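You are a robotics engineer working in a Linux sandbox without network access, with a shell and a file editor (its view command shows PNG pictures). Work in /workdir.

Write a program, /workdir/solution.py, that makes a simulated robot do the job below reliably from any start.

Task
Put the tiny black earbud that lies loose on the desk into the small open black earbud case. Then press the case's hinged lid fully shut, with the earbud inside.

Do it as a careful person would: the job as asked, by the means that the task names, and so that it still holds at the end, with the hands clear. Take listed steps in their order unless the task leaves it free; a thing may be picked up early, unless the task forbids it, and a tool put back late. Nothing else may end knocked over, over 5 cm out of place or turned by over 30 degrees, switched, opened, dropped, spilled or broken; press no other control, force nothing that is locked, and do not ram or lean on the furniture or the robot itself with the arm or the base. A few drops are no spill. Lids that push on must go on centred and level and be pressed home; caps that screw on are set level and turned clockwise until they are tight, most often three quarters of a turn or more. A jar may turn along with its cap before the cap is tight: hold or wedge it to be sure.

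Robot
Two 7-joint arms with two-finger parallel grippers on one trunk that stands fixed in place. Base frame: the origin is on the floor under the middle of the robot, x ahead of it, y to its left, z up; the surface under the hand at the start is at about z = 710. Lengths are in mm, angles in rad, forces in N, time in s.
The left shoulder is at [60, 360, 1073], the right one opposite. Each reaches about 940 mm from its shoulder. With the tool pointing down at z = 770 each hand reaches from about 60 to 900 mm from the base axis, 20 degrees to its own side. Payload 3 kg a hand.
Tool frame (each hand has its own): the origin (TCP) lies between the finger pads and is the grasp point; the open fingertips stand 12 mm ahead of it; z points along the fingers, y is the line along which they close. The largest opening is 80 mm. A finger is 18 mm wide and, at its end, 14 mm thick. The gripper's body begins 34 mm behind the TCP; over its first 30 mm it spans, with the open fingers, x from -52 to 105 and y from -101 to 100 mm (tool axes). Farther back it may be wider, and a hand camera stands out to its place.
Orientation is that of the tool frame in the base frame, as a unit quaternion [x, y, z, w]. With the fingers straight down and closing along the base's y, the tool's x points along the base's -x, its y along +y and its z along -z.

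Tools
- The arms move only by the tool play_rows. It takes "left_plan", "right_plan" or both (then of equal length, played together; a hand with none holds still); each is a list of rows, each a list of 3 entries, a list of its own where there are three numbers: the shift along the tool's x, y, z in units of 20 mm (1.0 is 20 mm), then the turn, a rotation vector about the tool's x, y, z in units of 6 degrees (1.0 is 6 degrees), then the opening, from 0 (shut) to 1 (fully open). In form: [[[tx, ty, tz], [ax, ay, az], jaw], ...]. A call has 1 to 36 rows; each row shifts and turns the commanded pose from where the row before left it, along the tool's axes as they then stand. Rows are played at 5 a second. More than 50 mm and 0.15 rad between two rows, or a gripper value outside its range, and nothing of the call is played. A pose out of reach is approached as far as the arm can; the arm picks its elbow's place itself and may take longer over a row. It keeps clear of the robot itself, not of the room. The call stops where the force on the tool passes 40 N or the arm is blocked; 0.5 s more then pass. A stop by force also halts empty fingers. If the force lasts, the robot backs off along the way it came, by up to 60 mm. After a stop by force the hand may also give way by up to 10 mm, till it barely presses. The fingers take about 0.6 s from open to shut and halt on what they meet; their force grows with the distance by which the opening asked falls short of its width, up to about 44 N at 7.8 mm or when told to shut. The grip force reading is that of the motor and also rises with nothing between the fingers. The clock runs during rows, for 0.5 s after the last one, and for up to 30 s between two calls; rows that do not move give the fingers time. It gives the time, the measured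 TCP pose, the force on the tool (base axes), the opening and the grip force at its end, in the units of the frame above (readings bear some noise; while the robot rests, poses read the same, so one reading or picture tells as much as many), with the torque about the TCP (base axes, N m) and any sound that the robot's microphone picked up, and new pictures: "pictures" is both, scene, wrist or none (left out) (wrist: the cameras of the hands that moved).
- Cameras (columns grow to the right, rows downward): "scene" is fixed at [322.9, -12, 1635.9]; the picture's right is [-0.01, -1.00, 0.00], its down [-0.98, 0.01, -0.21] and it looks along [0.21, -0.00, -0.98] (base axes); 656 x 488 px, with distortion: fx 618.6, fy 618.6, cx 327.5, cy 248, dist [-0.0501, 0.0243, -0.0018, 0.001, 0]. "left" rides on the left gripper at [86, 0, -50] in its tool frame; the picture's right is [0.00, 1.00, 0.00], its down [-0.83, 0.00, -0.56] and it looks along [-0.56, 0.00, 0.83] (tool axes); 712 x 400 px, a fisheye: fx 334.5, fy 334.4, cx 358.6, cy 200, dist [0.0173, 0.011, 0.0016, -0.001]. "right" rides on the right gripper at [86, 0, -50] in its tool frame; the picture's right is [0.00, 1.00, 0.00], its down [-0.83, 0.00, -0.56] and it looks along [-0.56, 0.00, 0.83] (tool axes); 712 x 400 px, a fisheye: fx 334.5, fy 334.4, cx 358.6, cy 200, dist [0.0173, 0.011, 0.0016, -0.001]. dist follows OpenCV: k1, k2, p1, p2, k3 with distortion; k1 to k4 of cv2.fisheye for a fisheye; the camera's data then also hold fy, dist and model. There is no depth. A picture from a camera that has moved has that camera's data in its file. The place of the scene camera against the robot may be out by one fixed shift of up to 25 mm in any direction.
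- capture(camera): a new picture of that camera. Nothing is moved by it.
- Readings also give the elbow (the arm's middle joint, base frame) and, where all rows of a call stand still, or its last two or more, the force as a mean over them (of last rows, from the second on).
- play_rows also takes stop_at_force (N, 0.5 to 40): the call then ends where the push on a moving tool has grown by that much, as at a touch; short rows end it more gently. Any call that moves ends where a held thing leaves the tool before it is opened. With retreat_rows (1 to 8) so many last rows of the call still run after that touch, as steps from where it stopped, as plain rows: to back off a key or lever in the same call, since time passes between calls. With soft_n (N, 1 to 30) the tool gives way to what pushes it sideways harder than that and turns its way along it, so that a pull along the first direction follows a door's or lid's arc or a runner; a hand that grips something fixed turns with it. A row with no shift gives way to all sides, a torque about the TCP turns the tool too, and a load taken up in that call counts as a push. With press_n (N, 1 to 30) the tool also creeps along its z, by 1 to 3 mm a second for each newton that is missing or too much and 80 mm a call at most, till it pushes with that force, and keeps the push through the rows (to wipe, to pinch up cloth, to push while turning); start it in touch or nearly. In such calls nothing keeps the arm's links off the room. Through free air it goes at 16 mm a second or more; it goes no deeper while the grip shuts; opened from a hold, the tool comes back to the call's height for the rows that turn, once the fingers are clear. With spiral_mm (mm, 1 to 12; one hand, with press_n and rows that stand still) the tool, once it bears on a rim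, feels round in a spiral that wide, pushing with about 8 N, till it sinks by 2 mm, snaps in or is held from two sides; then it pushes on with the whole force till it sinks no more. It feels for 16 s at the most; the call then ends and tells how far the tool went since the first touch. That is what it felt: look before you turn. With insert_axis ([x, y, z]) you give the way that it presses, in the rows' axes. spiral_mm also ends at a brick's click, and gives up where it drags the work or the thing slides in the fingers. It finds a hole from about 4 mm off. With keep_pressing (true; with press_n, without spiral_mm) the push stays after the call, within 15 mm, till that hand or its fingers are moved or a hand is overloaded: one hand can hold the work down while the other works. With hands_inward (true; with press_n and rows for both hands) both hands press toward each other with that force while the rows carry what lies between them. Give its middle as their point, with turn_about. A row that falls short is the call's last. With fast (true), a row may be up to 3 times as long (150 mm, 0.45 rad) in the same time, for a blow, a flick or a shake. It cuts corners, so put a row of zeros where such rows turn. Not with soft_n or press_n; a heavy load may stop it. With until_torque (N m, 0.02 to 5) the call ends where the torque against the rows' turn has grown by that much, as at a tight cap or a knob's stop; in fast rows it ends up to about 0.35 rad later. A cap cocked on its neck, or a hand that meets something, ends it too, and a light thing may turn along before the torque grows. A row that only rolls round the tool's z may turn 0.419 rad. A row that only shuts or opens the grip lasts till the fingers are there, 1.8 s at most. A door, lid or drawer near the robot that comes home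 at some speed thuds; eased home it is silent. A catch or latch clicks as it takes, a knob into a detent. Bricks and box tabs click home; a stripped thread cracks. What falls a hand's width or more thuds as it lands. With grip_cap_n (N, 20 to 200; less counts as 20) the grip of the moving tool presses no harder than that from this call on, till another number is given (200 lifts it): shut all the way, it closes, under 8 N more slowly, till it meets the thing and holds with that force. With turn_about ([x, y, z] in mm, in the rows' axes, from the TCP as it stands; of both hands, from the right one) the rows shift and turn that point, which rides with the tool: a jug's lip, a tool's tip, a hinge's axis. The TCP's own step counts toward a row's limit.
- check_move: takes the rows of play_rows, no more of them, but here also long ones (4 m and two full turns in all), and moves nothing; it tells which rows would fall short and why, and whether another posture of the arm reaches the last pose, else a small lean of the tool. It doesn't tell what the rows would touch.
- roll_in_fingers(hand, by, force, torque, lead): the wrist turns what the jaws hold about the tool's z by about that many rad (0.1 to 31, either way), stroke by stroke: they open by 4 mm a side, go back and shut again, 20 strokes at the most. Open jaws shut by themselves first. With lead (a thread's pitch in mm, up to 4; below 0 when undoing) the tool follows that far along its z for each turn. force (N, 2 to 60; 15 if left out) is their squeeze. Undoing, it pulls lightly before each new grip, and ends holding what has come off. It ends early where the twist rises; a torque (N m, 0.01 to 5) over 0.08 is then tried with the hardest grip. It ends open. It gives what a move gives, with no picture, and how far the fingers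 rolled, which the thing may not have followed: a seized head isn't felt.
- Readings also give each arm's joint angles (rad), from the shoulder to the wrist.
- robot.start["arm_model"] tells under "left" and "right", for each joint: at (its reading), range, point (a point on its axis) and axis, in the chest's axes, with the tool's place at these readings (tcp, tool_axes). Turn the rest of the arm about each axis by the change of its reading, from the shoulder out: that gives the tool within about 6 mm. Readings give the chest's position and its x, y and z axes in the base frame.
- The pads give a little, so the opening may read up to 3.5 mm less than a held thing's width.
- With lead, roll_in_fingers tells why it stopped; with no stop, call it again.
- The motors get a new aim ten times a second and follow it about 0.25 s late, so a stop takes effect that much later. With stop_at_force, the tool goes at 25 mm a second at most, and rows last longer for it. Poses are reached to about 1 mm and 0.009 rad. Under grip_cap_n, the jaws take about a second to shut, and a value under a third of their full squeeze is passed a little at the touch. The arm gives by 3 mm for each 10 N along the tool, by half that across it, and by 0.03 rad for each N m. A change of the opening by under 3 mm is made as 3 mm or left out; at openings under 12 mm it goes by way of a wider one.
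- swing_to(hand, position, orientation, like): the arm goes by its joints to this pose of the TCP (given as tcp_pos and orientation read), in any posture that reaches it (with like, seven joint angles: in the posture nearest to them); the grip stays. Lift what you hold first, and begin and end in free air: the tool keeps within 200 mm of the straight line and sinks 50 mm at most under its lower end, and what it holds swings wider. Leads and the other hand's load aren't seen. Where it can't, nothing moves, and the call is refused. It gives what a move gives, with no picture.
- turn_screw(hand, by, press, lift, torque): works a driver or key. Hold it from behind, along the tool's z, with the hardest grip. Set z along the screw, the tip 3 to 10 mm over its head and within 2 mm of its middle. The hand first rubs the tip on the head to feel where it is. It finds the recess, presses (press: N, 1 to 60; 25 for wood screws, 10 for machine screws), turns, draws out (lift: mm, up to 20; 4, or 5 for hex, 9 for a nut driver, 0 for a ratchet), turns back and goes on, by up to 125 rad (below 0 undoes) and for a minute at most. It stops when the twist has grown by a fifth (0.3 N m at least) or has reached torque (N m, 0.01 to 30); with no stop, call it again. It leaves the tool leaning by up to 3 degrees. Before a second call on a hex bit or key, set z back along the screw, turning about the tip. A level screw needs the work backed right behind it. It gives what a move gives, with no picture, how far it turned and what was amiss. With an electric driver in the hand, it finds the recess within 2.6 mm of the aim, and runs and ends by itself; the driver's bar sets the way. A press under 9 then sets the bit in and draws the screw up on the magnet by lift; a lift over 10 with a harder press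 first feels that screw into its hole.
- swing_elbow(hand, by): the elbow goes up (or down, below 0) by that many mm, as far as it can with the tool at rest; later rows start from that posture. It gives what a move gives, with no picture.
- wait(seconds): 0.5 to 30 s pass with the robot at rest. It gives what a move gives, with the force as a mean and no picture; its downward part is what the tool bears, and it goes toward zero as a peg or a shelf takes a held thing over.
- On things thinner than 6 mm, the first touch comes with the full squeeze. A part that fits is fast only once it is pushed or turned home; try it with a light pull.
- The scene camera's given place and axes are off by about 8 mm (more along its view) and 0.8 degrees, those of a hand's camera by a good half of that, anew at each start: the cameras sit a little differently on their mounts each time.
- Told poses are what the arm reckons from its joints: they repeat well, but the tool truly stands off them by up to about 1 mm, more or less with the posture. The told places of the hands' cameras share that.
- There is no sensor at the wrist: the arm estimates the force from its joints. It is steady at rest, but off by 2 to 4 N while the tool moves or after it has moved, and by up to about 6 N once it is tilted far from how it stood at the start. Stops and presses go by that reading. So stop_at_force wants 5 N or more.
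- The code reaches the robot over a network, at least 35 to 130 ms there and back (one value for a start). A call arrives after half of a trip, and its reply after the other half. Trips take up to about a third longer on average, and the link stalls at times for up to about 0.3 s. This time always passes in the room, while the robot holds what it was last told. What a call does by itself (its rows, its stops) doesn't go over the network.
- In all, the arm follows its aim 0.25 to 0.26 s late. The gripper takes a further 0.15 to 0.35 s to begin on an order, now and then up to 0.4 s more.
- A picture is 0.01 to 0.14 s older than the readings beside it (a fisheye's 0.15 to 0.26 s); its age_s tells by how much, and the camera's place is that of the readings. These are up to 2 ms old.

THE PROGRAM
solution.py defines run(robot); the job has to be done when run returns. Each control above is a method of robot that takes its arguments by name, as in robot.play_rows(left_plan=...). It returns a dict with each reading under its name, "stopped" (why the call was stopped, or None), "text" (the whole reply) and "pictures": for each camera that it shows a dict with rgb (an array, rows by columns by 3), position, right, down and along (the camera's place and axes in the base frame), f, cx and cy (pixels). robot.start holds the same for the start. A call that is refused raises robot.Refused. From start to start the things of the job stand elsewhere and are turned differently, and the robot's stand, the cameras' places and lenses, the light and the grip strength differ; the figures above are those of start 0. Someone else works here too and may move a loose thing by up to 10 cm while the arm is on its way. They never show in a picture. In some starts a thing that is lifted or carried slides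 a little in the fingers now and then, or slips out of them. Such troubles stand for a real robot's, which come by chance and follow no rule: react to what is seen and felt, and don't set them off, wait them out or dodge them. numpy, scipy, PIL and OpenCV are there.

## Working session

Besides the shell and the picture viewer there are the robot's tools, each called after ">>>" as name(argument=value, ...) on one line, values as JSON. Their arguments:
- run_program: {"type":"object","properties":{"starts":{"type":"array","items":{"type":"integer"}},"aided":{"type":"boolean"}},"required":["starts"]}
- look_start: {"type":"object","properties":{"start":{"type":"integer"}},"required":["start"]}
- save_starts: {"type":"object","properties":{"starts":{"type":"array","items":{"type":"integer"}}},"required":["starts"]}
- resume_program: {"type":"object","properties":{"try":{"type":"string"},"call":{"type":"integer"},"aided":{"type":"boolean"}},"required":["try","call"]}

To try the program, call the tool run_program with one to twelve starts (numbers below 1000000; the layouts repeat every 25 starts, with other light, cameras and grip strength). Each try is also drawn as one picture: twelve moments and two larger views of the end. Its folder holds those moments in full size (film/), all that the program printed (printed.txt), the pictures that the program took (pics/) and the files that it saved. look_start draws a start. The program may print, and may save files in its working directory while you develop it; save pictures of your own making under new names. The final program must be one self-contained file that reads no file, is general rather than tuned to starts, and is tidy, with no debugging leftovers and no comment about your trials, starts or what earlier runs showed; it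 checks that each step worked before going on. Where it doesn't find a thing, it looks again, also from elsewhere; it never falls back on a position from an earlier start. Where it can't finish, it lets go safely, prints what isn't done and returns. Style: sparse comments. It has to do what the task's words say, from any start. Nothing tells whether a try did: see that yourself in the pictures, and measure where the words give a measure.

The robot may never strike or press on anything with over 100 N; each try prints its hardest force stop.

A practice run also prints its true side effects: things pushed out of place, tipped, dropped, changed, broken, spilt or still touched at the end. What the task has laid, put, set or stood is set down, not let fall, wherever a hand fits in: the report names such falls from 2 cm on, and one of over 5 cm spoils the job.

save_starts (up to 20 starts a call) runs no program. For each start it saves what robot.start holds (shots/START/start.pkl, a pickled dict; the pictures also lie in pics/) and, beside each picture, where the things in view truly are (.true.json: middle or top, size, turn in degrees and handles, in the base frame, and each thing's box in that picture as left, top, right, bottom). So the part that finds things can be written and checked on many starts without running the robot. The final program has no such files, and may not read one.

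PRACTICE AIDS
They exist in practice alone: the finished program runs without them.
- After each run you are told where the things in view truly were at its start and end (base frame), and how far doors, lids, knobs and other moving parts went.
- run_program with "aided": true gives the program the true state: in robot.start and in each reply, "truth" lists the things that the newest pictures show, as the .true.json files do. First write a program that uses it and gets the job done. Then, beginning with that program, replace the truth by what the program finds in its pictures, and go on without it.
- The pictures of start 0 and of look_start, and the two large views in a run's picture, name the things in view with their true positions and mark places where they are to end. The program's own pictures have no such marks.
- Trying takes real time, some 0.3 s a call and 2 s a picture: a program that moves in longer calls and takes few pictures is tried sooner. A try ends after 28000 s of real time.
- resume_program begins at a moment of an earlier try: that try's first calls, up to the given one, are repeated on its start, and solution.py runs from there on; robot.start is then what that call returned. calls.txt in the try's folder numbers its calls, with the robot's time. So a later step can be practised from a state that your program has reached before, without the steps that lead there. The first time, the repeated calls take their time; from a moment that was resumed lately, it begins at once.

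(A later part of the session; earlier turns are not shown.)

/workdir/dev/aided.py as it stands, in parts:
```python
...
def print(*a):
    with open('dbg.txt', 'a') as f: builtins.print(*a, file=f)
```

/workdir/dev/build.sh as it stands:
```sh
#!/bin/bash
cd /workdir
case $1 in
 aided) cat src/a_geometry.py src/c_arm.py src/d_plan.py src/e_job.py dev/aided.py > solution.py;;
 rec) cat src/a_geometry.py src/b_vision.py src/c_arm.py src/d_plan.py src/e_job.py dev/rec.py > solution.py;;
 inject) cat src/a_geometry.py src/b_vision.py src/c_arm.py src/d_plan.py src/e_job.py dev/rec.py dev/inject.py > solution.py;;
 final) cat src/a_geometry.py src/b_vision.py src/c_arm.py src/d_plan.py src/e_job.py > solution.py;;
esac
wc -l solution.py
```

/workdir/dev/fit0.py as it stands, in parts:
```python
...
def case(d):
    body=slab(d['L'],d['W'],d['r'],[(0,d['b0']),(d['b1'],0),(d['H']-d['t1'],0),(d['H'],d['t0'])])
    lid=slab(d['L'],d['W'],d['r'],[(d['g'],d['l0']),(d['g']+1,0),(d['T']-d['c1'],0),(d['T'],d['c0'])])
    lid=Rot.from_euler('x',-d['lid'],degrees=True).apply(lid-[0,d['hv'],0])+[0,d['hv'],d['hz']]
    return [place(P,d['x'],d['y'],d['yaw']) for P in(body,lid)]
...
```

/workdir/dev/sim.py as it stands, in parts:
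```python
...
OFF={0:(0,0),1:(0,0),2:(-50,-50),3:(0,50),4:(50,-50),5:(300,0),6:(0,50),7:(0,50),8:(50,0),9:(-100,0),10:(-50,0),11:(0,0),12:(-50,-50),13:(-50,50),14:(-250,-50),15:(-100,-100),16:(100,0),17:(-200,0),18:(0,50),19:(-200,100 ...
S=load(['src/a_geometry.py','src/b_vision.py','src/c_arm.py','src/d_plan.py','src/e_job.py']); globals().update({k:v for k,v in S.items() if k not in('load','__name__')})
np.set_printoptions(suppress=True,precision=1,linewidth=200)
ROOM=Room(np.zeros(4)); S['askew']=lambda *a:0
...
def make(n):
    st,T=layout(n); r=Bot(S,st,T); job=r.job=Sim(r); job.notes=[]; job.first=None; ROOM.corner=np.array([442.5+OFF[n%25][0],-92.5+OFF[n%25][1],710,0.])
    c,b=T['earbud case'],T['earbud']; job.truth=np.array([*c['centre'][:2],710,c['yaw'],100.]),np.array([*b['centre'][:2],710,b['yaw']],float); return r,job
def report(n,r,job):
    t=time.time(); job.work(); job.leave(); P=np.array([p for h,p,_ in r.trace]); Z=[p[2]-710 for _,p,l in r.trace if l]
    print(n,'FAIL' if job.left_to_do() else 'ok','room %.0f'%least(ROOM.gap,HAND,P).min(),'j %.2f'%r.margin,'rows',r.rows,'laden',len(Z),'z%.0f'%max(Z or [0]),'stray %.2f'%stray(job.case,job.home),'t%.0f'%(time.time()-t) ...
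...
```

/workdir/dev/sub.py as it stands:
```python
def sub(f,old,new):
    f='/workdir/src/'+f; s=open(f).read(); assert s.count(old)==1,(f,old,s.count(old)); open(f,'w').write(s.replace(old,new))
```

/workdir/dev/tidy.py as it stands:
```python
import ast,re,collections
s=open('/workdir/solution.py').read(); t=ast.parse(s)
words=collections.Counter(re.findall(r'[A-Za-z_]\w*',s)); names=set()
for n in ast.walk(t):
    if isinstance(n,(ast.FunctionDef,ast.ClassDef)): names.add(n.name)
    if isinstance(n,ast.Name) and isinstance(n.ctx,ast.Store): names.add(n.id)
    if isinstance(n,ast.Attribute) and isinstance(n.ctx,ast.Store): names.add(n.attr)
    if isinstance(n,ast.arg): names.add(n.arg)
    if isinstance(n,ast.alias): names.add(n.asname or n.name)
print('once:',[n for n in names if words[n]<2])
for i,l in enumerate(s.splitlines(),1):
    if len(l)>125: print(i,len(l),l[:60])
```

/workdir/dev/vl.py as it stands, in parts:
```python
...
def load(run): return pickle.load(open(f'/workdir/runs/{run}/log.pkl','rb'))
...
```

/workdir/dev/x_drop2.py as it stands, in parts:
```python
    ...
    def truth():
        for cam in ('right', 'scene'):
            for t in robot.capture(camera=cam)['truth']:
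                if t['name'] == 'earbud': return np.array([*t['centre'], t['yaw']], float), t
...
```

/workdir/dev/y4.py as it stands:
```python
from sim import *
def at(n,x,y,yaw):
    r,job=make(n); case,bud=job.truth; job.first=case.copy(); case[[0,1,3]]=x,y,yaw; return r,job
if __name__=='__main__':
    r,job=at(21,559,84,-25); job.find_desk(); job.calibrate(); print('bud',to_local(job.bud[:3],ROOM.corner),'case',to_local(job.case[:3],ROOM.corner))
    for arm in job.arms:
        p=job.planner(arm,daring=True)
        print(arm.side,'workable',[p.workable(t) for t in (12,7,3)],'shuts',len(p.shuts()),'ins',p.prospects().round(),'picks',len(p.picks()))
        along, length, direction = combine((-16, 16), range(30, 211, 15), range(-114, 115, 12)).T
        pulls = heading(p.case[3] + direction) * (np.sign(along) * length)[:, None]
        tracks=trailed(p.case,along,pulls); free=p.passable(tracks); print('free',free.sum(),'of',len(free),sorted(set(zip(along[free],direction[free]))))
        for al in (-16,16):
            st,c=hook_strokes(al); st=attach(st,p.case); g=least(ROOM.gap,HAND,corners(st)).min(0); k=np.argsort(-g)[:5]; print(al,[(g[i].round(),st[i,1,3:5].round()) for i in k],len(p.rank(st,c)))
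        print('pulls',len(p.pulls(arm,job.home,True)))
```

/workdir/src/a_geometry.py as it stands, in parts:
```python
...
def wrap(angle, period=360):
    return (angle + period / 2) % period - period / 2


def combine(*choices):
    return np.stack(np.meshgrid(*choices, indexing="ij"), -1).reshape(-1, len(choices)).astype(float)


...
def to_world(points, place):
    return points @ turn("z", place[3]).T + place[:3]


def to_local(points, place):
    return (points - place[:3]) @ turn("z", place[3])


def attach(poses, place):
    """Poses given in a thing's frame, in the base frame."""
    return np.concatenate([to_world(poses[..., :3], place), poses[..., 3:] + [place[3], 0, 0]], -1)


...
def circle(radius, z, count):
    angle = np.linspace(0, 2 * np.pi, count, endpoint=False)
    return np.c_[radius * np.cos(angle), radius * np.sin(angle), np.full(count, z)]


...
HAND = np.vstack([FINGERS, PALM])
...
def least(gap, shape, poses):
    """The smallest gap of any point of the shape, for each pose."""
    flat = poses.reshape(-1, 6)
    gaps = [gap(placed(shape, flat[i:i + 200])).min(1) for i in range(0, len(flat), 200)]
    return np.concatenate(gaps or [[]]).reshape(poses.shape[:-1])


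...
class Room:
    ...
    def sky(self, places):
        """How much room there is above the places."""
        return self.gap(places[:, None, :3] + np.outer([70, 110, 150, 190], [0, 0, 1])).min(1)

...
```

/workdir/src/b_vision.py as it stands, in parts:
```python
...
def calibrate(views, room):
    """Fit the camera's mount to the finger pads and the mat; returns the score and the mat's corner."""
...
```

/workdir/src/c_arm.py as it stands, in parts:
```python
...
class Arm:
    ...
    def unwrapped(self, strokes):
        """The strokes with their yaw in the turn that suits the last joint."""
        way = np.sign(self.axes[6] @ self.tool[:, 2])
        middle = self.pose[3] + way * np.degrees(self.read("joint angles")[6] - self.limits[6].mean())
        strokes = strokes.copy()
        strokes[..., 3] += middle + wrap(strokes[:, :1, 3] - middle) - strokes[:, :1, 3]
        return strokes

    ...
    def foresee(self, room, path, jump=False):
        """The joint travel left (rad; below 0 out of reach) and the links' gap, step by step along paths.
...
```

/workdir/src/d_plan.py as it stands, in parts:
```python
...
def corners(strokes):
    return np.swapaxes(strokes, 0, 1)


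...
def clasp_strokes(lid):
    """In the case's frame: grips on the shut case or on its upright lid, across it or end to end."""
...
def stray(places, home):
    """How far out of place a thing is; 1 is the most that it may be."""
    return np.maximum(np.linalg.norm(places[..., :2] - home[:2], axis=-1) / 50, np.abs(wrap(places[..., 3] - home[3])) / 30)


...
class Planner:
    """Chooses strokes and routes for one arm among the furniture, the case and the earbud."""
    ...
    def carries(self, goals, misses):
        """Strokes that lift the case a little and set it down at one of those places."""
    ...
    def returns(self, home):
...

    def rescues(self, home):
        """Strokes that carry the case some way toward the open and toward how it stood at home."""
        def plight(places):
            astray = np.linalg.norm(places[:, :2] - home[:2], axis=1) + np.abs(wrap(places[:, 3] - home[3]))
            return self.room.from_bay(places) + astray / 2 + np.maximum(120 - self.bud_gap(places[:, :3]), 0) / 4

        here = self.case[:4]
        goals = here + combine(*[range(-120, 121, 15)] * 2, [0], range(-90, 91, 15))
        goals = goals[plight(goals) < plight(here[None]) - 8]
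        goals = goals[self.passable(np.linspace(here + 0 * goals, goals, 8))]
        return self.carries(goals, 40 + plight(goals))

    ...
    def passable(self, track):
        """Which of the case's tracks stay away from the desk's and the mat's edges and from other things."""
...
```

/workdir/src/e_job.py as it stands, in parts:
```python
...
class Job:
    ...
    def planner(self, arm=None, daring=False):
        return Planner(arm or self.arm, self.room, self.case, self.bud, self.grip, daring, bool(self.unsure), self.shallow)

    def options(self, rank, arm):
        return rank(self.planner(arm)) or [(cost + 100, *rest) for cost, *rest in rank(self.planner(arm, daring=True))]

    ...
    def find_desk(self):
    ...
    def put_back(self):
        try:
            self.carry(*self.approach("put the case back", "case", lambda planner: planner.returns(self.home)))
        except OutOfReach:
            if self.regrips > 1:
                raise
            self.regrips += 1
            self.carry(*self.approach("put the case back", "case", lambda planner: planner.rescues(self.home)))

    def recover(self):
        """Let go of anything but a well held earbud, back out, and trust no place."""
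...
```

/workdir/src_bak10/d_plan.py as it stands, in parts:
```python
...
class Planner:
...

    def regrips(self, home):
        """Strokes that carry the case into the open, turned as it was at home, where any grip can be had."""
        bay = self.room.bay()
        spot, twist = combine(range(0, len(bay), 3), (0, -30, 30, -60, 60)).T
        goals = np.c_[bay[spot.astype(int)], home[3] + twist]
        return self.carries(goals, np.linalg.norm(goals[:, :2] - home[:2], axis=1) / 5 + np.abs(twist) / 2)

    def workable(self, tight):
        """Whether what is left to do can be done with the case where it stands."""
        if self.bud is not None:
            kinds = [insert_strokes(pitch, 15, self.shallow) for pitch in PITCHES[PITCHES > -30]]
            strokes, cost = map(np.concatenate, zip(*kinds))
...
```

View /workdir/dev_a.png

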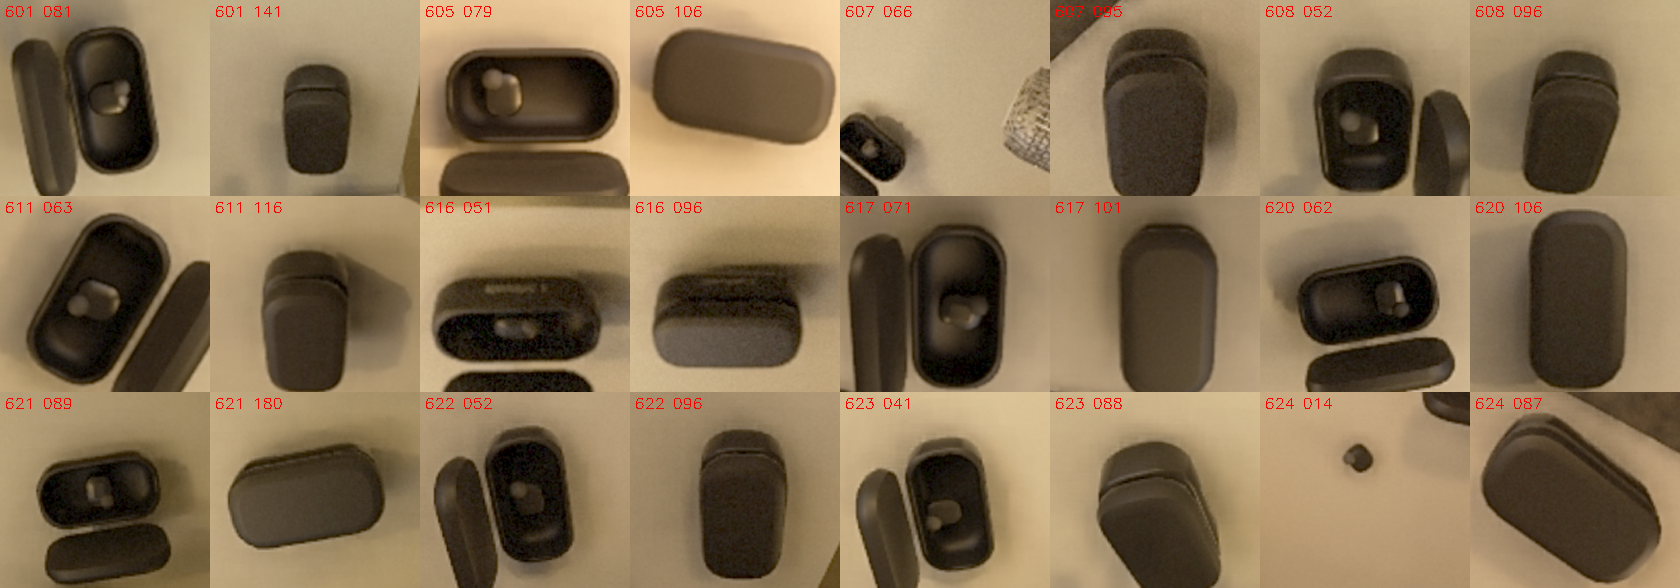

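```bash
cd /workdir/dev; export OMP_NUM_THREADS=1; cat > z2.py <<'E'
from y4 import *
np.set_printoptions(precision=0)
r,job=at(21,424,4,-77); job.truth[0][4]=0; job.find_desk(); job.calibrate(); job.bud=None; job.stowed=job.latched=True
home=job.home; print(home, to_local(home[:3],ROOM.corner))
st,c=clasp_strokes(0); print(len(st))
shifts = np.vstack([circle(radius, 0, count) for radius, count in ((0, 1), (14, 6), (26, 10), (35, 14))])
spot, twist = combine(range(len(shifts)), (0, -10, 10, -19, 19)).T
goals=home[:4]+np.c_[shifts[spot.astype(int)],twist]
p=job.planner(); good=p.passable(np.array([np.broadcast_to(home[:4], goals.shape), goals])); print(good.sum())
out=[]
for g in goals[good]:
    s=attach(st,g); room=least(ROOM.gap,HAND,corners(s)).min(0)
    for i in np.flatnonzero(room>7): out.append((room[i],g,i))
out.sort(key=lambda e:-e[0]); print(len(out))
for room,g,i in out[:25]: print('%.0f'%room,g-home[:4],st[i,1])
for arm in job.arms:
    t=time.time(); print(arm.side,[(round(c),s[4]) for c,s in job.options(lambda p:p.returns(home),arm)],time.time()-t)
    for room,g,i in out[:400:25]:
        s=arm.unwrapped(attach(st[i:i+1],g)); sl,ro=arm.foresee(ROOM,corners(s),jump=True).min(1); s0=attach(st[i:i+1],job.case)
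        print('  ',s[0,1],'%.0f slack %.2f links %.0f'%(room,sl[0],ro[0]),'at start %.0f'%least(ROOM.gap,HAND,corners(s0)).min())
E
timeout 500 python z2.py; for f in 107_right 111_right 117_right 122_left 126_left 132_right 143_right 147_right 157_right; do python -c "
import json;d=json.load(open('/workdir/runs/050_start621/pics/$f.json'));print('$f',d.get('position'),d.get('along'))"; done
```

```text
[487. 107. 710. -45. 100.] [244. 200.   0.]
1632
155
13053
35 [32. 15.  0. 10.] [ 16.   0.  17.   0. -18.  58.]
34 [32. 15.  0.  0.] [ 16.   0.  17.  12. -18.  58.]
34 [32. 15.  0. 19.] [ 16.   0.  17. -12. -12.  58.]
33 [32. 15.  0. 19.] [ 16.   0.  17. -12. -18.  58.]
33 [32. 15.  0. 10.] [ 16.   0.  17.   0. -12.  58.]
33 [32. 15.  0. 19.] [  9.   0.  17. -12. -12.  58.]
32 [32. 15.  0. 19.] [ 16.   0.  17. -12. -12.  58.]
32 [32. 15.  0.  0.] [ 16.   0.  17.  12. -12.  58.]
31 [21. 15.  0.  0.] [ 16.   0.  17.   0. -12.  58.]
31 [32. 15.  0.  0.] [ 9.  0. 16.  0. -6. 58.]
30 [ 21.  15.   0. -10.] [ 16.   0.  17.  12. -12.  58.]
30 [32. 15.  0. 10.] [  9.   0.  17.   0. -12.  58.]
30 [ 32.  15.   0. -10.] [  9.   0.  17.  12. -12.  58.]
30 [21. 15.  0. 19.] [ 16.   0.  17. -12. -12.  58.]
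30 [32. 15.  0. 10.] [  9.   0.  16. -12.  -6.  58.]
30 [32. 15.  0. 10.] [ 16.   0.  17.   0. -12.  58.]
30 [ 35.   0.   0. -10.] [ -9.  -0.  17.  12. -12.  58.]
30 [21. 15.  0. 10.] [ 16.   0.  16. -12.  -6.  58.]
30 [32. 15.  0.  0.] [ 9.  0. 16.  0. -6. 58.]
30 [32. 15.  0. 10.] [  0.   0.  15. -12.   0.  58.]
29 [32. 15.  0. 19.] [ 16.   0.  16. -12.  -6.  58.]
29 [ 32.  15.   0. -10.] [ 16.   0.  17.  12. -12.  58.]
29 [ 32.  15.   0. -10.] [ 9.  0. 16. 12. -6. 58.]
29 [32. 15.  0.  0.] [  9.   0.  17.  12. -12.  58.]
29 [ 35.   0.   0. -10.] [  0.   0.  17.  12. -12.  58.]
right [] 12.056560277938843
   [532. 113. 727. -35. -18.  58.] 35 slack 0.35 links -44 at start -3
   [507. 113. 725. -57.   0.  58.] 29 slack 0.25 links -11 at start -2
   [513. 107. 726. -57.  -6.  58.] 28 slack 0.16 links -18 at start -3
   [513. 115. 727. -43. -12.  58.] 28 slack 0.28 links -31 at start 2
   [519. 122. 725. -45.   0.  58.] 27 slack 0.45 links -10 at start -6
   [519. 111. 726. -45.  -6.  58.] 26 slack 0.36 links -19 at start -7
   [519. 111. 726. -45.  -6.  58.] 26 slack 0.35 links -19 at start -7
   [521. 113. 727. -35. -18.  58.] 26 slack 0.33 links -43 at start -3
   [519. 111. 727. -45. -12.  58.] 25 slack 0.25 links -30 at start -3
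   [526. 117. 727. -35. -12.  58.] 25 slack 0.40 links -32 at start -1
   [504. 128. 726. -55.   6.  58.] 25 slack 0.38 links -4 at start -7
   [522. 115. 727. -26. -12.  58.] 25 slack 0.57 links -33 at start -5
   [516. 129. 726. -47.   6.  58.] 25 slack 0.50 links 1 at start -6
   [517. 114. 727. -43. -12.  58.] 24 slack 0.28 links -31 at start -5
   [506. 121. 726. -64.   6.  58.] 24 slack 0.24 links -4 at start -4
   [518. 121. 726. -43.  -6.  58.] 24 slack 0.37 links -22 at start -8
left [] 4.252072334289551
   [532. 113. 727. -35. -18.  58.] 35 slack 0.28 links -59 at start -3
   [507. 113. 725. -57.   0.  58.] 29 slack 0.62 links -29 at start -2
   [513. 107. 726. -57.  -6.  58.] 28 slack 0.58 links -43 at start -3
   [513. 115. 727. -43. -12.  58.] 28 slack 0.41 links -53 at start 2
   [519. 122. 725. -45.   0.  58.] 27 slack 0.64 links -32 at start -6
   [519. 111. 726. -45.  -6.  58.] 26 slack 0.59 links -41 at start -7
   [519. 111. 726. -45.  -6.  58.] 26 slack 0.59 links -42 at start -7
   [521. 113. 727. -35. -18.  58.] 26 slack 0.26 links -57 at start -3
   [519. 111. 727. -45. -12.  58.] 25 slack 0.43 links -57 at start -3
   [526. 117. 727. -35. -12.  58.] 25 slack 0.43 links -54 at start -1
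   [504. 128. 726. -55.   6.  58.] 25 slack 0.67 links -18 at start -7
   [522. 115. 727. -26. -12.  58.] 25 slack 0.42 links -49 at start -5
   [516. 129. 726. -47.   6.  58.] 25 slack 0.69 links -19 at start -6
   [517. 114. 727. -43. -12.  58.] 24 slack 0.42 links -55 at start -5
   [506. 121. 726. -64.   6.  58.] 24 slack 0.66 links -14 at start -4
   [518. 121. 726. -43.  -6.  58.] 24 slack 0.55 links -43 at start -8
107_right [507.2, -30.8, 918.5] [-0.21, 0.2088, -0.9551]
111_right [505.2, -69.3, 840.1] [-0.3093, 0.2165, -0.926]
117_right [472.3, 6.9, 975.4] [-0.0114, 0.0423, -0.9991]
122_left [264.2, 18.0, 1098.8] [0.2487, 0.0018, -0.9686]
126_left [417.7, -135.3, 976.0] [-0.1473, 0.5423, -0.8272]
132_right [366.3, 10.6, 793.6] [0.7174, 0.0351, -0.6958]
143_right [352.0, 1.2, 886.5] [0.3681, -0.081, -0.9262]
147_right [347.5, 4.2, 820.4] [0.4601, -0.1011, -0.882]
157_right [358.3, 0.5, 919.1] [0.2945, 0.0111, -0.9555]
```

```bash
cd /workdir/dev; export OMP_NUM_THREADS=1; cat > z3.py <<'E'
from y4 import *
np.set_printoptions(precision=0)
r,job=at(21,424,4,-77); job.truth[0][4]=0; job.find_desk(); job.calibrate(); job.bud=None; job.stowed=job.latched=True
home=job.home
for yaw in map(float,sys.argv[1:]):
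  for x,y in (150,50),(150,100),(190,50),(190,100),(215,140),(100,50):
    P=np.r_[to_world(np.array([x,y,0.]),ROOM.corner),yaw,0]; t=time.time()
    res=Planner(job.arm,ROOM,P,None,daring=True).returns(home)
    print(yaw,x,y,'t%.0f'%(time.time()-t),*[(round(c),s[4]-np.r_[home[:3],0,0,0],round(s[4,3]-s[1,3]+yaw-home[3])) for c,s in res[:1]],flush=True)
E
(timeout 550 python z3.py -75 -15 > /tmp/a.txt &); timeout 550 python z3.py -45 -105 15 > /tmp/b.txt; cat /tmp/a.txt /tmp/b.txt
```

```text
-75.0 150 50 t76 (96, array([-48.,   9.,  16., 145.,  -6.,  58.]), 10)
-75.0 150 100 t22 (140, array([-36.,  34.,  17., 142., -18.,  58.]), 19)
-75.0 190 50 t22
-75.0 190 100 t6
-75.0 215 140 t5 (126, array([ 14.,   0.,  16., -33.,   6.,  58.]), 0)
-75.0 100 50 t72 (107, array([-43.,  26.,  18., 135., -24.,  58.]), 0)
-15.0 150 50 t92 (96, array([ -1., -49.,  16., 104.,   6.,  58.]), -19)
-15.0 150 100 t31 (104, array([-22., -28.,  16., 113.,  -6.,  58.]), -10)
-15.0 190 50 t93 (92, array([ -8., -25.,  16., -45.,   6.,  58.]), 0)
-15.0 190 100 t26 (127, array([  6.,   3.,  16., -23.,   6.,  58.]), 10)
-15.0 215 140 t0
-15.0 100 50 t46 (104, array([-22., -28.,  16., 113.,  -6.,  58.]), -10)
-45.0 150 50 t92 (104, array([-43.,  26.,  17., 135., -12.,  58.]), 0)
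-45.0 150 100 t13 (92, array([-25., -30.,  16., 116.,  -6.,  58.]), -19)
-45.0 190 50 t39 (139, array([ -8., -25.,  16., -52.,   6.,  58.]), -19)
-45.0 190 100 t21
-45.0 215 140 t5 (120, array([-32., -15.,  16., 191.,  -6.,  80.]), -10)
-45.0 100 50 t83 (92, array([-25., -30.,  16., 116.,  -6.,  58.]), -19)
-105.0 150 50 t112 (100, array([-46.,  11.,  16., 147.,  -6.,  58.]), 0)
-105.0 150 100 t42 (112, array([-45.,  24.,  17., 157., -12.,  58.]), 10)
-105.0 190 50 t78 (154, array([  8., -34.,  17.,  11., -18.,  80.]), -10)
-105.0 190 100 t11
-105.0 215 140 t1
```

```bash
cd /workdir/dev; export OMP_NUM_THREADS=1; python - <<'E'
from sub import sub
sub('d_plan.py', '''    def rescues(self, home):
''', '''    def regrips(self, home):
        """Strokes that carry the case to the middle of the open, turned as it was at home, where most grips can be had."""
        bay = self.room.bay()
        spot, twist = combine(range(0, len(bay), 3), (0, -30, 30, -60, 60)).T
        goals = np.c_[bay[spot.astype(int)], home[3] + twist]
        miss = np.linalg.norm(goals[:, :3] - bay.mean(0), axis=1) + np.abs(twist) / 2
        fresh = stray(goals, self.case) > 0.8
        return self.carries(goals[fresh], miss[fresh])

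    def rescues(self, home):
''')
sub('e_job.py', '''lambda planner: planner.rescues(self.home)))

    def recover''', '''lambda planner: planner.regrips(self.home) or planner.rescues(self.home)))

    def recover''')
E
cat > z4.py <<'E'
"""Put-back alone, from random places round the usual end of the pull: python z4.py layout seed0 seed1"""
from y4 import *
import io,contextlib
n=int(sys.argv[1])
for k in range(int(sys.argv[2]),int(sys.argv[3])):
    rng=np.random.default_rng(k); r,job=make(n); case,bud=job.truth; job.first=case.copy()
    ROOM.corner[:2]+=rng.normal(size=2)*1.5
    while True:
        P=to_world(np.array([rng.uniform(60,220),rng.uniform(40,140),0]),ROOM.corner)
        if ROOM.sky(P[None])[0]>50: break
    case[:2]=P[:2]; case[3]+=rng.uniform(-60,60); case[4]=0
    print(k,to_local(P,ROOM.corner)[:2].round(),'%.0f'%wrap(case[3]-job.first[3]),end=' | ')
    job.find_desk(); job.calibrate(); job.bud=None; job.stowed=job.latched=True
    out=io.StringIO()
    with contextlib.redirect_stdout(out): report(n,r,job)
    L=out.getvalue().splitlines(); print(L[-1],len(L)-1,flush=True)
E
python - <<'E'
from sim import *
b=ROOM.bay(); print(len(b), b.mean(0), b.min(0), b.max(0))
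E
cat > z5.py <<'E'
from y4 import *
r,job=at(21,424,4,-77); job.truth[0][4]=0; job.find_desk(); job.calibrate(); job.bud=None; job.stowed=job.latched=True
report(21,r,job)
E
(timeout 560 python z4.py 21 0 6 > /tmp/a.txt 2>&1 &); timeout 560 python z5.py > /tmp/b.txt 2>&1;  cat /tmp/a.txt /tmp/b.txt
```

```text
61 [105.1  63.2   0. ] [40. 45.  0.] [170. 105.   0.]
21 ok room 4 j 0.28 rows 274 laden 0 z0 stray 0.70 t189 carry[p6 r24 lid0 o80 69mm -28deg] carry[p-18 r4 lid0 o58 162mm 70deg]
```

```bash
cd /workdir/dev; export OMP_NUM_THREADS=1; pkill -f z4.py; (timeout 1500 python z4.py 21 0 6 > /tmp/a.txt 2>&1 &); (timeout 1500 python z4.py 21 6 12 > /tmp/b.txt 2>&1 &) ; sleep 570; cat /tmp/a.txt /tmp/b.txt
```

```text
0 [67. 42.] 38 | 21 ok room 6 j 0.30 rows 242 laden 0 z0 stray 0.70 t411 carry[p-6 r25 lid0 o80 49mm -38deg] carry[p-6 r6 lid0 o58 153mm -19deg] 0
1 [110.  82.] 39 | 21 ok room 3 j 0.35 rows 185 laden 0 z0 stray 0.52 t70 carry[p-18 r3 lid0 o58 159mm -49deg] 0
6 [119.  77.] 58 | 21 ok room 5 j 0.35 rows 248 laden 0 z0 stray 0.70 t273 carry[p-12 r27 lid0 o80 15mm -58deg] carry[p-12 r5 lid0 o58 155mm -19deg] 0
7 [184.  63.] -24 | 21 ok room 4 j 0.19 rows 352 laden 0 z0 stray 0.70 t268 carryL[p42 r23 lid0 o80 74mm 24deg] carryL[p-12 r4 lid0 o58 154mm -19deg] 0
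```

```bash
sleep 560; cat /tmp/a.txt /tmp/b.txt
```

```text
0 [67. 42.] 38 | 21 ok room 6 j 0.30 rows 242 laden 0 z0 stray 0.70 t411 carry[p-6 r25 lid0 o80 49mm -38deg] carry[p-6 r6 lid0 o58 153mm -19deg] 0
1 [110.  82.] 39 | 21 ok room 3 j 0.35 rows 185 laden 0 z0 stray 0.52 t70 carry[p-18 r3 lid0 o58 159mm -49deg] 0
2 [190.  49.] 12 | 21 ok room 4 j 0.19 rows 265 laden 0 z0 stray 0.63 t217 carryL[p6 r4 lid0 o58 134mm -31deg] 0
3 [188.  98.] -49 | 21 ok room 5 j 0.12 rows 371 laden 0 z0 stray 0.70 t269 carryL[p42 r21 lid0 o58 87mm 49deg] carryL[p-12 r5 lid0 o58 162mm -19deg] 0
6 [119.  77.] 58 | 21 ok room 5 j 0.35 rows 248 laden 0 z0 stray 0.70 t273 carry[p-12 r27 lid0 o80 15mm -58deg] carry[p-12 r5 lid0 o58 155mm -19deg] 0
7 [184.  63.] -24 | 21 ok room 4 j 0.19 rows 352 laden 0 z0 stray 0.70 t268 carryL[p42 r23 lid0 o80 74mm 24deg] carryL[p-12 r4 lid0 o58 154mm -19deg] 0
8 [199.  79.] -7 | 21 ok room 4 j 0.35 rows 181 laden 0 z0 stray 0.63 t35 carry[p6 r4 lid0 o58 106mm -12deg] 0
9 [175. 132.] 43 | 21 ok room 10 j 0.34 rows 190 laden 0 z0 stray 0.70 t7 carry[p-24 r10 lid0 o58 97mm -33deg] 0
10 [193.  55.] 2 | 21 ok room 3 j 0.20 rows 272 laden 0 z0 stray 0.63 t140 carryL[p6 r3 lid0 o58 129mm -21deg] 0
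```

```bash
cd /workdir/dev; export OMP_NUM_THREADS=1; pkill -f z4.py; cat /tmp/a.txt /tmp/b.txt | grep -c ok; (for n in 20 8 ; do timeout 900 python z4.py $n 0 4; done > /tmp/a.txt 2>&1 &); (for n in 1 11; do timeout 900 python z4.py $n 4 8; done > /tmp/b.txt 2>&1 &) ; sleep 500; cat /tmp/a.txt /tmp/b.txt
```

```text
9
0 [67. 42.] 38 | 20 ok room 22 j 0.27 rows 166 laden 0 z0 stray 0.28 t25 carry[p-24 r22 lid0 o58 141mm -38deg] 0
1 [110.  82.] 39 | 20 ok room 22 j 0.28 rows 158 laden 0 z0 stray 0.70 t24 carry[p-24 r22 lid0 o58 88mm -29deg] 0
2 [190.  49.] 12 | 20 ok room 13 j 0.24 rows 164 laden 0 z0 stray 0.70 t53 carry[p-24 r13 lid0 o80 167mm -22deg] 0
3 [188.  98.] -49 | 20 ok room 10 j 0.29 rows 235 laden 0 z0 stray 0.70 t45 carry[p0 r15 lid0 o58 85mm -11deg] carry[p-24 r10 lid0 o80 99mm 50deg] 0
0 [67. 42.] 38 | 8 ok room 13 j 0.25 rows 169 laden 0 z0 stray 0.70 t49 carry[p-36 r13 lid0 o58 126mm -19deg] 0
1 [110.  82.] 39 | 8 ok room 11 j 0.35 rows 165 laden 0 z0 stray 0.70 t14 carry[p-24 r11 lid0 o58 33mm -49deg] 0
2 [190.  49.] 12 | 8 ok room 9 j 0.36 rows 224 laden 0 z0 stray 0.70 t109 carry[p-6 r26 lid0 o80 82mm -12deg] carry[p-24 r9 lid0 o58 72mm 0deg] 0
3 [188.  98.] -49 | 8 ok room 7 j 0.35 rows 160 laden 0 z0 stray 0.70 t6 carry[p-24 r7 lid0 o58 82mm 30deg] 0
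4 [216.  48.] 13 | 1 ok room 3 j 0.27 rows 280 laden 0 z0 stray 0.70 t249 carry[p-18 r24 lid0 o58 108mm -13deg] carry[p-6 r29 lid0 o58 0mm -30deg] carry[p-24 r3 lid0 o58 138mm 11deg] 0
```

```bash
cd /workdir; sleep 240; cat /tmp/b.txt; pkill -f z4.py; sleep 1; pkill -f z4.py; dev/build.sh final; python dev/tidy.py; awk '{ if (length>m) m=length } END {print m}' solution.py; cp solution.py solution_final_v9.py
```

```text
4 [216.  48.] 13 | 1 ok room 3 j 0.27 rows 280 laden 0 z0 stray 0.70 t249 carry[p-18 r24 lid0 o58 108mm -13deg] carry[p-6 r29 lid0 o58 0mm -30deg] carry[p-24 r3 lid0 o58 138mm 11deg] 0
1552 solution.py
once: ['run', 'data']
1493 141             self.carry(*self.approach("put the case back", "
141
```

>>> run_program(starts=[646,671,645,626,600,602,603,604,606,609,610,612])

```text
start 646: the program ran to its end; ended at 424 s after 132 calls; force stops 0; side effects: none; picture: runs/051_start646/film.png
truly, at the start (base frame, mm): earbud middle [363.0, -70.0, 716.0], turned 152.0 degrees; earbud case middle [487.0, 107.0, 720.0], turned -45.0 degrees; earbud case lid middle [506.0, 126.0, 747.0], turned to 100.0 degrees (shut 0.0, open 100.0); brown phone middle [607.0, -159.0, 828.0], turned 1.0 degrees; microphone forearm middle [456.0, 240.0, 884.0], turned to -0.0 degrees (shut -40.0, open 60.0); headset middle [450.0, 385.0, 801.0], turned -90.0 degrees; microphone arm middle [385.0, 246.0, 813.0], turned to 0.0 degrees (shut -50.0, open 15.0); steel tumbler middle [561.0, 6.0, 796.0], turned -90.0 degrees; microphone mute button middle [371.0, 141.0, 893.0], slid to -0.0 (shut 0.0, open 2.0); microphone middle [364.0, 124.0, 860.0], turned to -0.0 degrees (shut -10.0, open 45.0); small monitor middle [628.0, -418.0,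 846.0], turned to -0.0 degrees (shut 0.0, open 20.0); wide monitor middle [745.0, -424.0, 1135.0], turned to 0.0 degrees (shut -5.0, open 5.0); lantern dial middle [772.0, 199.0, 848.0], turned to 120.0 degrees (shut 0.0, open 180.0); lantern handle middle [772.0, 199.0, 836.0], turned to 0.0 degrees (shut -80.0, open 80.0); esc key middle [451.0, -293.0, 734.0], slid to -0.0 (shut 0.0, open 3.0); function one key middle [451.0, -312.0, 734.0], slid to -0.0 (shut 0.0, open 3.0)
truly, at the end (base frame, mm): earbud case middle [507.0, 123.0, 720.0], turned -22.0 degrees; earbud case lid middle [507.0, 123.0, 736.0], turned to -0.0 degrees (shut 0.0, open 100.0); microphone forearm middle [456.0, 240.0, 884.0], turned to -0.1 degrees (shut -40.0, open 60.0); headset middle [450.0, 385.0, 801.0], turned -90.0 degrees; microphone arm middle [385.0, 246.0, 813.0], turned to 0.0 degrees (shut -50.0, open 15.0); small monitor middle [628.0, -418.0, 846.0], turned to -0.0 degrees (shut 0.0, open 20.0); u key middle [413.0, -436.0, 732.0], slid to -0.0 (shut 0.0, open 3.0); j key middle [394.0, -441.0, 731.0], slid to -0.0 (shut 0.0, open 3.0); i key middle [413.0, -455.0, 732.0], slid to -0.0 (shut 0.0, open 3.0); k key middle [394.0, -460.0, 731.0], slid to -0.0 (shut 0.0, open 3.0); h key middle [394.0, -422.0, 731.0], slid to -0.0 (shut 0.0, open 3.0); y key middle [413.0, -417.0, 732.0], slid to -0.0 (shut 0.0, open 3.0); eight key middle [432.0, -445.0, 733.0], slid to -0.0 (shut 0.0, open 3.0); seven key middle [432.0, -426.0, 733.0], slid to -0.0 (shut 0.0, open 3.0); o key middle [413.0, -474.0, 732.0], slid to -0.0 (shut 0.0, open 3.0); nine key middle [432.0, -464.0, 733.0], slid to -0.0 (shut 0.0, open 3.0)
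truly, parts that move: earbud case lid turns from 0 (shut) to 100 (open) degrees: 100 at the start, -0 to 100 on the way, -0 at the end; microphone forearm turns from -40 (shut) to 60 (open) degrees: -0 at the start, -0.1 to -0 on the way, -0.1 at the end; microphone arm turns from -50 (shut) to 15 (open) degrees: 0 at the start, 0 to 0 on the way, 0 at the end; microphone mute button slides from 0 (shut) to 2 (open) mm: -0 at the start, -0 to -0 on the way, -0 at the end; microphone turns from -10 (shut) to 45 (open) degrees: -0 at the start, -0.2 to -0 on the way, -0.2 at the end; small monitor turns from 0 (shut) to 20 (open) degrees: -0 at the start, -0 to -0 on the way, -0 at the end; wide monitor turns from -5 (shut) to 5 (open) degrees: 0 at the start, 0 to 0 on the way, 0 at the end; lantern dial turns from 0 (shut) to 180 (open) degrees: 120 at the start, 120 to 120 on the way, 120 at the end
Trying again: the case is not seen where it was.
Done: the earbud is in the case and the lid is shut.

start 671: the program ran to its end; ended at 280 s after 93 calls; force stops 0; side effects: none; picture: runs/051_start671/film.png
truly, at the start (base frame, mm): earbud middle [363.0, -70.0, 716.0], turned 152.0 degrees; earbud case middle [487.0, 107.0, 720.0], turned -45.0 degrees; earbud case lid middle [506.0, 126.0, 747.0], turned to 100.0 degrees (shut 0.0, open 100.0); microphone forearm middle [456.0, 240.0, 884.0], turned to -0.0 degrees (shut -40.0, open 60.0); brown phone middle [607.0, -159.0, 828.0], turned 1.0 degrees; steel tumbler middle [561.0, 6.0, 796.0], turned -90.0 degrees; microphone arm middle [385.0, 246.0, 813.0], turned to 0.0 degrees (shut -50.0, open 15.0); headset middle [450.0, 385.0, 801.0], turned -90.0 degrees; microphone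 mute button middle [371.0, 141.0, 893.0], slid to -0.0 (shut 0.0, open 2.0); microphone middle [364.0, 124.0, 860.0], turned to -0.0 degrees (shut -10.0, open 45.0); esc key middle [451.0, -293.0, 734.0], slid to -0.0 (shut 0.0, open 3.0); tick key middle [432.0, -293.0, 733.0], slid to -0.0 (shut 0.0, open 3.0); function one key middle [451.0, -312.0, 734.0], slid to -0.0 (shut 0.0, open 3.0); tab key middle [413.0, -298.0, 732.0], slid to -0.0 (shut 0.0, open 3.0); lantern dial middle [772.0, 199.0, 848.0], turned to 120.0 degrees (shut 0.0, open 180.0); one key middle [432.0, -312.0, 733.0], slid to -0.0 (shut 0.0, open 3.0)
truly, at the end (base frame, mm): earbud middle [449.0, 123.0, 720.0], turned 158.0 degrees; earbud case middle [465.0, 121.0, 720.0], turned -27.0 degrees; earbud case lid middle [465.0, 121.0, 736.0], turned to -0.0 degrees (shut 0.0, open 100.0); microphone forearm middle [456.0, 240.0, 884.0], turned to -0.0 degrees (shut -40.0, open 60.0); headset middle [450.0, 385.0, 801.0], turned -90.0 degrees; microphone arm middle [385.0, 246.0, 813.0], turned to 0.0 degrees (shut -50.0, open 15.0); small monitor middle [628.0, -418.0, 846.0], turned to -0.0 degrees (shut 0.0, open 20.0); u key middle [413.0, -436.0, 732.0], slid to -0.0 (shut 0.0, open 3.0); j key middle [394.0, -441.0, 731.0], slid to -0.0 (shut 0.0, open 3.0); i key middle [413.0, -455.0, 732.0], slid to -0.0 (shut 0.0, open 3.0); k key middle [394.0, -460.0, 731.0], slid to -0.0 (shut 0.0, open 3.0); h key middle [394.0, -422.0, 731.0], slid to -0.0 (shut 0.0, open 3.0); eight key middle [432.0, -445.0, 733.0], slid to -0.0 (shut 0.0, open 3.0); y key middle [413.0, -417.0, 732.0], slid to -0.0 (shut 0.0, open 3.0); seven key middle [432.0, -426.0, 733.0], slid to -0.0 (shut 0.0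, open 3.0); o key middle [413.0, -474.0, 732.0], slid to -0.0 (shut 0.0, open 3.0)
truly, parts that move: earbud case lid turns from 0 (shut) to 100 (open) degrees: 100 at the start, -0 to 100 on the way, -0 at the end; microphone forearm turns from -40 (shut) to 60 (open) degrees: -0 at the start, -0 to -0 on the way, -0 at the end; microphone arm turns from -50 (shut) to 15 (open) degrees: 0 at the start, 0 to 0 on the way, 0 at the end; microphone mute button slides from 0 (shut) to 2 (open) mm: -0 at the start, -0 to -0 on the way, -0 at the end; microphone turns from -10 (shut) to 45 (open) degrees: -0 at the start, -0 to -0 on the way, -0 at the end; esc key slides from 0 (shut) to 3 (open) mm: -0 at the start, -0 to -0 on the way, -0 at the end; tick key slides from 0 (shut) to 3 (open) mm: -0 at the start, -0 to -0 on the way, -0 at the end; function one key slides from 0 (shut) to 3 (open) mm: -0 at the start, -0 to -0 on the way, -0 at the end
Done: the earbud is in the case and the lid is shut.

start 645: the program ran to its end; ended at 293 s after 97 calls; force stops 0; side effects: none; picture: runs/051_start645/film.png
truly, at the start (base frame, mm): earbud middle [456.0, 52.0, 716.0], turned 159.0 degrees; earbud case middle [498.0, 127.0, 720.0], turned 175.0 degrees; earbud case lid middle [496.0, 100.0, 747.0], turned to 100.0 degrees (shut 0.0, open 100.0); microphone arm middle [585.0, 296.0, 813.0], turned to 0.0 degrees (shut -50.0, open 15.0); microphone forearm middle [656.0, 290.0, 884.0], turned to -0.0 degrees (shut -40.0, open 60.0); microphone mute button middle [571.0, 190.0, 893.0], slid to -0.0 (shut 0.0, open 2.0); headset middle [650.0, 435.0, 801.0], turned -90.0 degrees; microphone middle [564.0, 174.0, 860.0], turned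 to -0.0 degrees (shut -10.0, open 45.0); left ctrl key middle [556.0, -246.0, 729.0], slid to -0.0 (shut 0.0, open 3.0); left shift key middle [575.0, -255.0, 730.0], slid to -0.0 (shut 0.0, open 3.0); caps key middle [594.0, -251.0, 731.0], slid to -0.0 (shut 0.0, open 3.0); sys key middle [556.0, -270.0, 729.0], slid to -0.0 (shut 0.0, open 3.0); tab key middle [613.0, -248.0, 732.0], slid to -0.0 (shut 0.0, open 3.0); tick key middle [632.0, -244.0, 733.0], slid to -0.0 (shut 0.0, open 3.0); a key middle [594.0, -277.0, 731.0], slid to -0.0 (shut 0.0, open 3.0); z key middle [575.0, -286.0, 730.0], slid to -0.0 (shut 0.0, open 3.0)
truly, at the end (base frame, mm): earbud middle [490.0, 88.0, 720.0], turned -94.0 degrees; earbud case middle [489.0, 93.0, 720.0], turned 176.0 degrees; earbud case lid middle [489.0, 93.0, 736.0], turned to -0.0 degrees (shut 0.0, open 100.0); microphone arm middle [585.0, 296.0, 813.0], turned to 0.0 degrees (shut -50.0, open 15.0); microphone mute button middle [571.0, 190.0, 893.0], slid to -0.0 (shut 0.0, open 2.0); microphone forearm middle [656.0, 290.0, 884.0], turned to -0.0 degrees (shut -40.0, open 60.0); aluminium wrist rest middle [493.0, -390.0, 722.0], turned -90.0 degrees; microphone middle [564.0, 174.0, 860.0], turned to -0.0 degrees (shut -10.0, open 45.0); right alt key middle [556.0, -434.0, 729.0], slid to -0.0 (shut 0.0, open 3.0); fn key middle [556.0, -453.0, 729.0], slid to -0.0 (shut 0.0, open 3.0); right ctrl key middle [556.0, -472.0, 729.0], slid to -0.0 (shut 0.0, open 3.0); left key middle [556.0, -491.0, 729.0], slid to -0.0 (shut 0.0, open 3.0); down key middle [556.0, -510.0, 729.0], slid to -0.0 (shut 0.0, open 3.0); space key middle [556.0, -365.0, 729.0], slid to -0.0 (shut 0.0, open 3.0); dot key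 middle [575.0, -438.0, 730.0], slid to -0.0 (shut 0.0, open 3.0); slash key middle [575.0, -457.0, 730.0], slid to -0.0 (shut 0.0, open 3.0)
truly, parts that move: earbud case lid turns from 0 (shut) to 100 (open) degrees: 100 at the start, -0 to 100 on the way, -0 at the end; microphone arm turns from -50 (shut) to 15 (open) degrees: 0 at the start, 0 to 0 on the way, 0 at the end; microphone forearm turns from -40 (shut) to 60 (open) degrees: -0 at the start, -0 to -0 on the way, -0 at the end; microphone mute button slides from 0 (shut) to 2 (open) mm: -0 at the start, -0 to -0 on the way, -0 at the end; microphone turns from -10 (shut) to 45 (open) degrees: -0 at the start, -0 to -0 on the way, -0 at the end; left ctrl key slides from 0 (shut) to 3 (open) mm: -0 at the start, -0 to -0 on the way, -0 at the end; left shift key slides from 0 (shut) to 3 (open) mm: -0 at the start, -0 to -0 on the way, -0 at the end; caps key slides from 0 (shut) to 3 (open) mm: -0 at the start, -0 to -0 on the way, -0 at the end
Done: the earbud is in the case and the lid is shut.

start 626: the program ran to its end; ended at 286 s after 102 calls; force stops 0; side effects: none; picture: runs/051_start626/film.png
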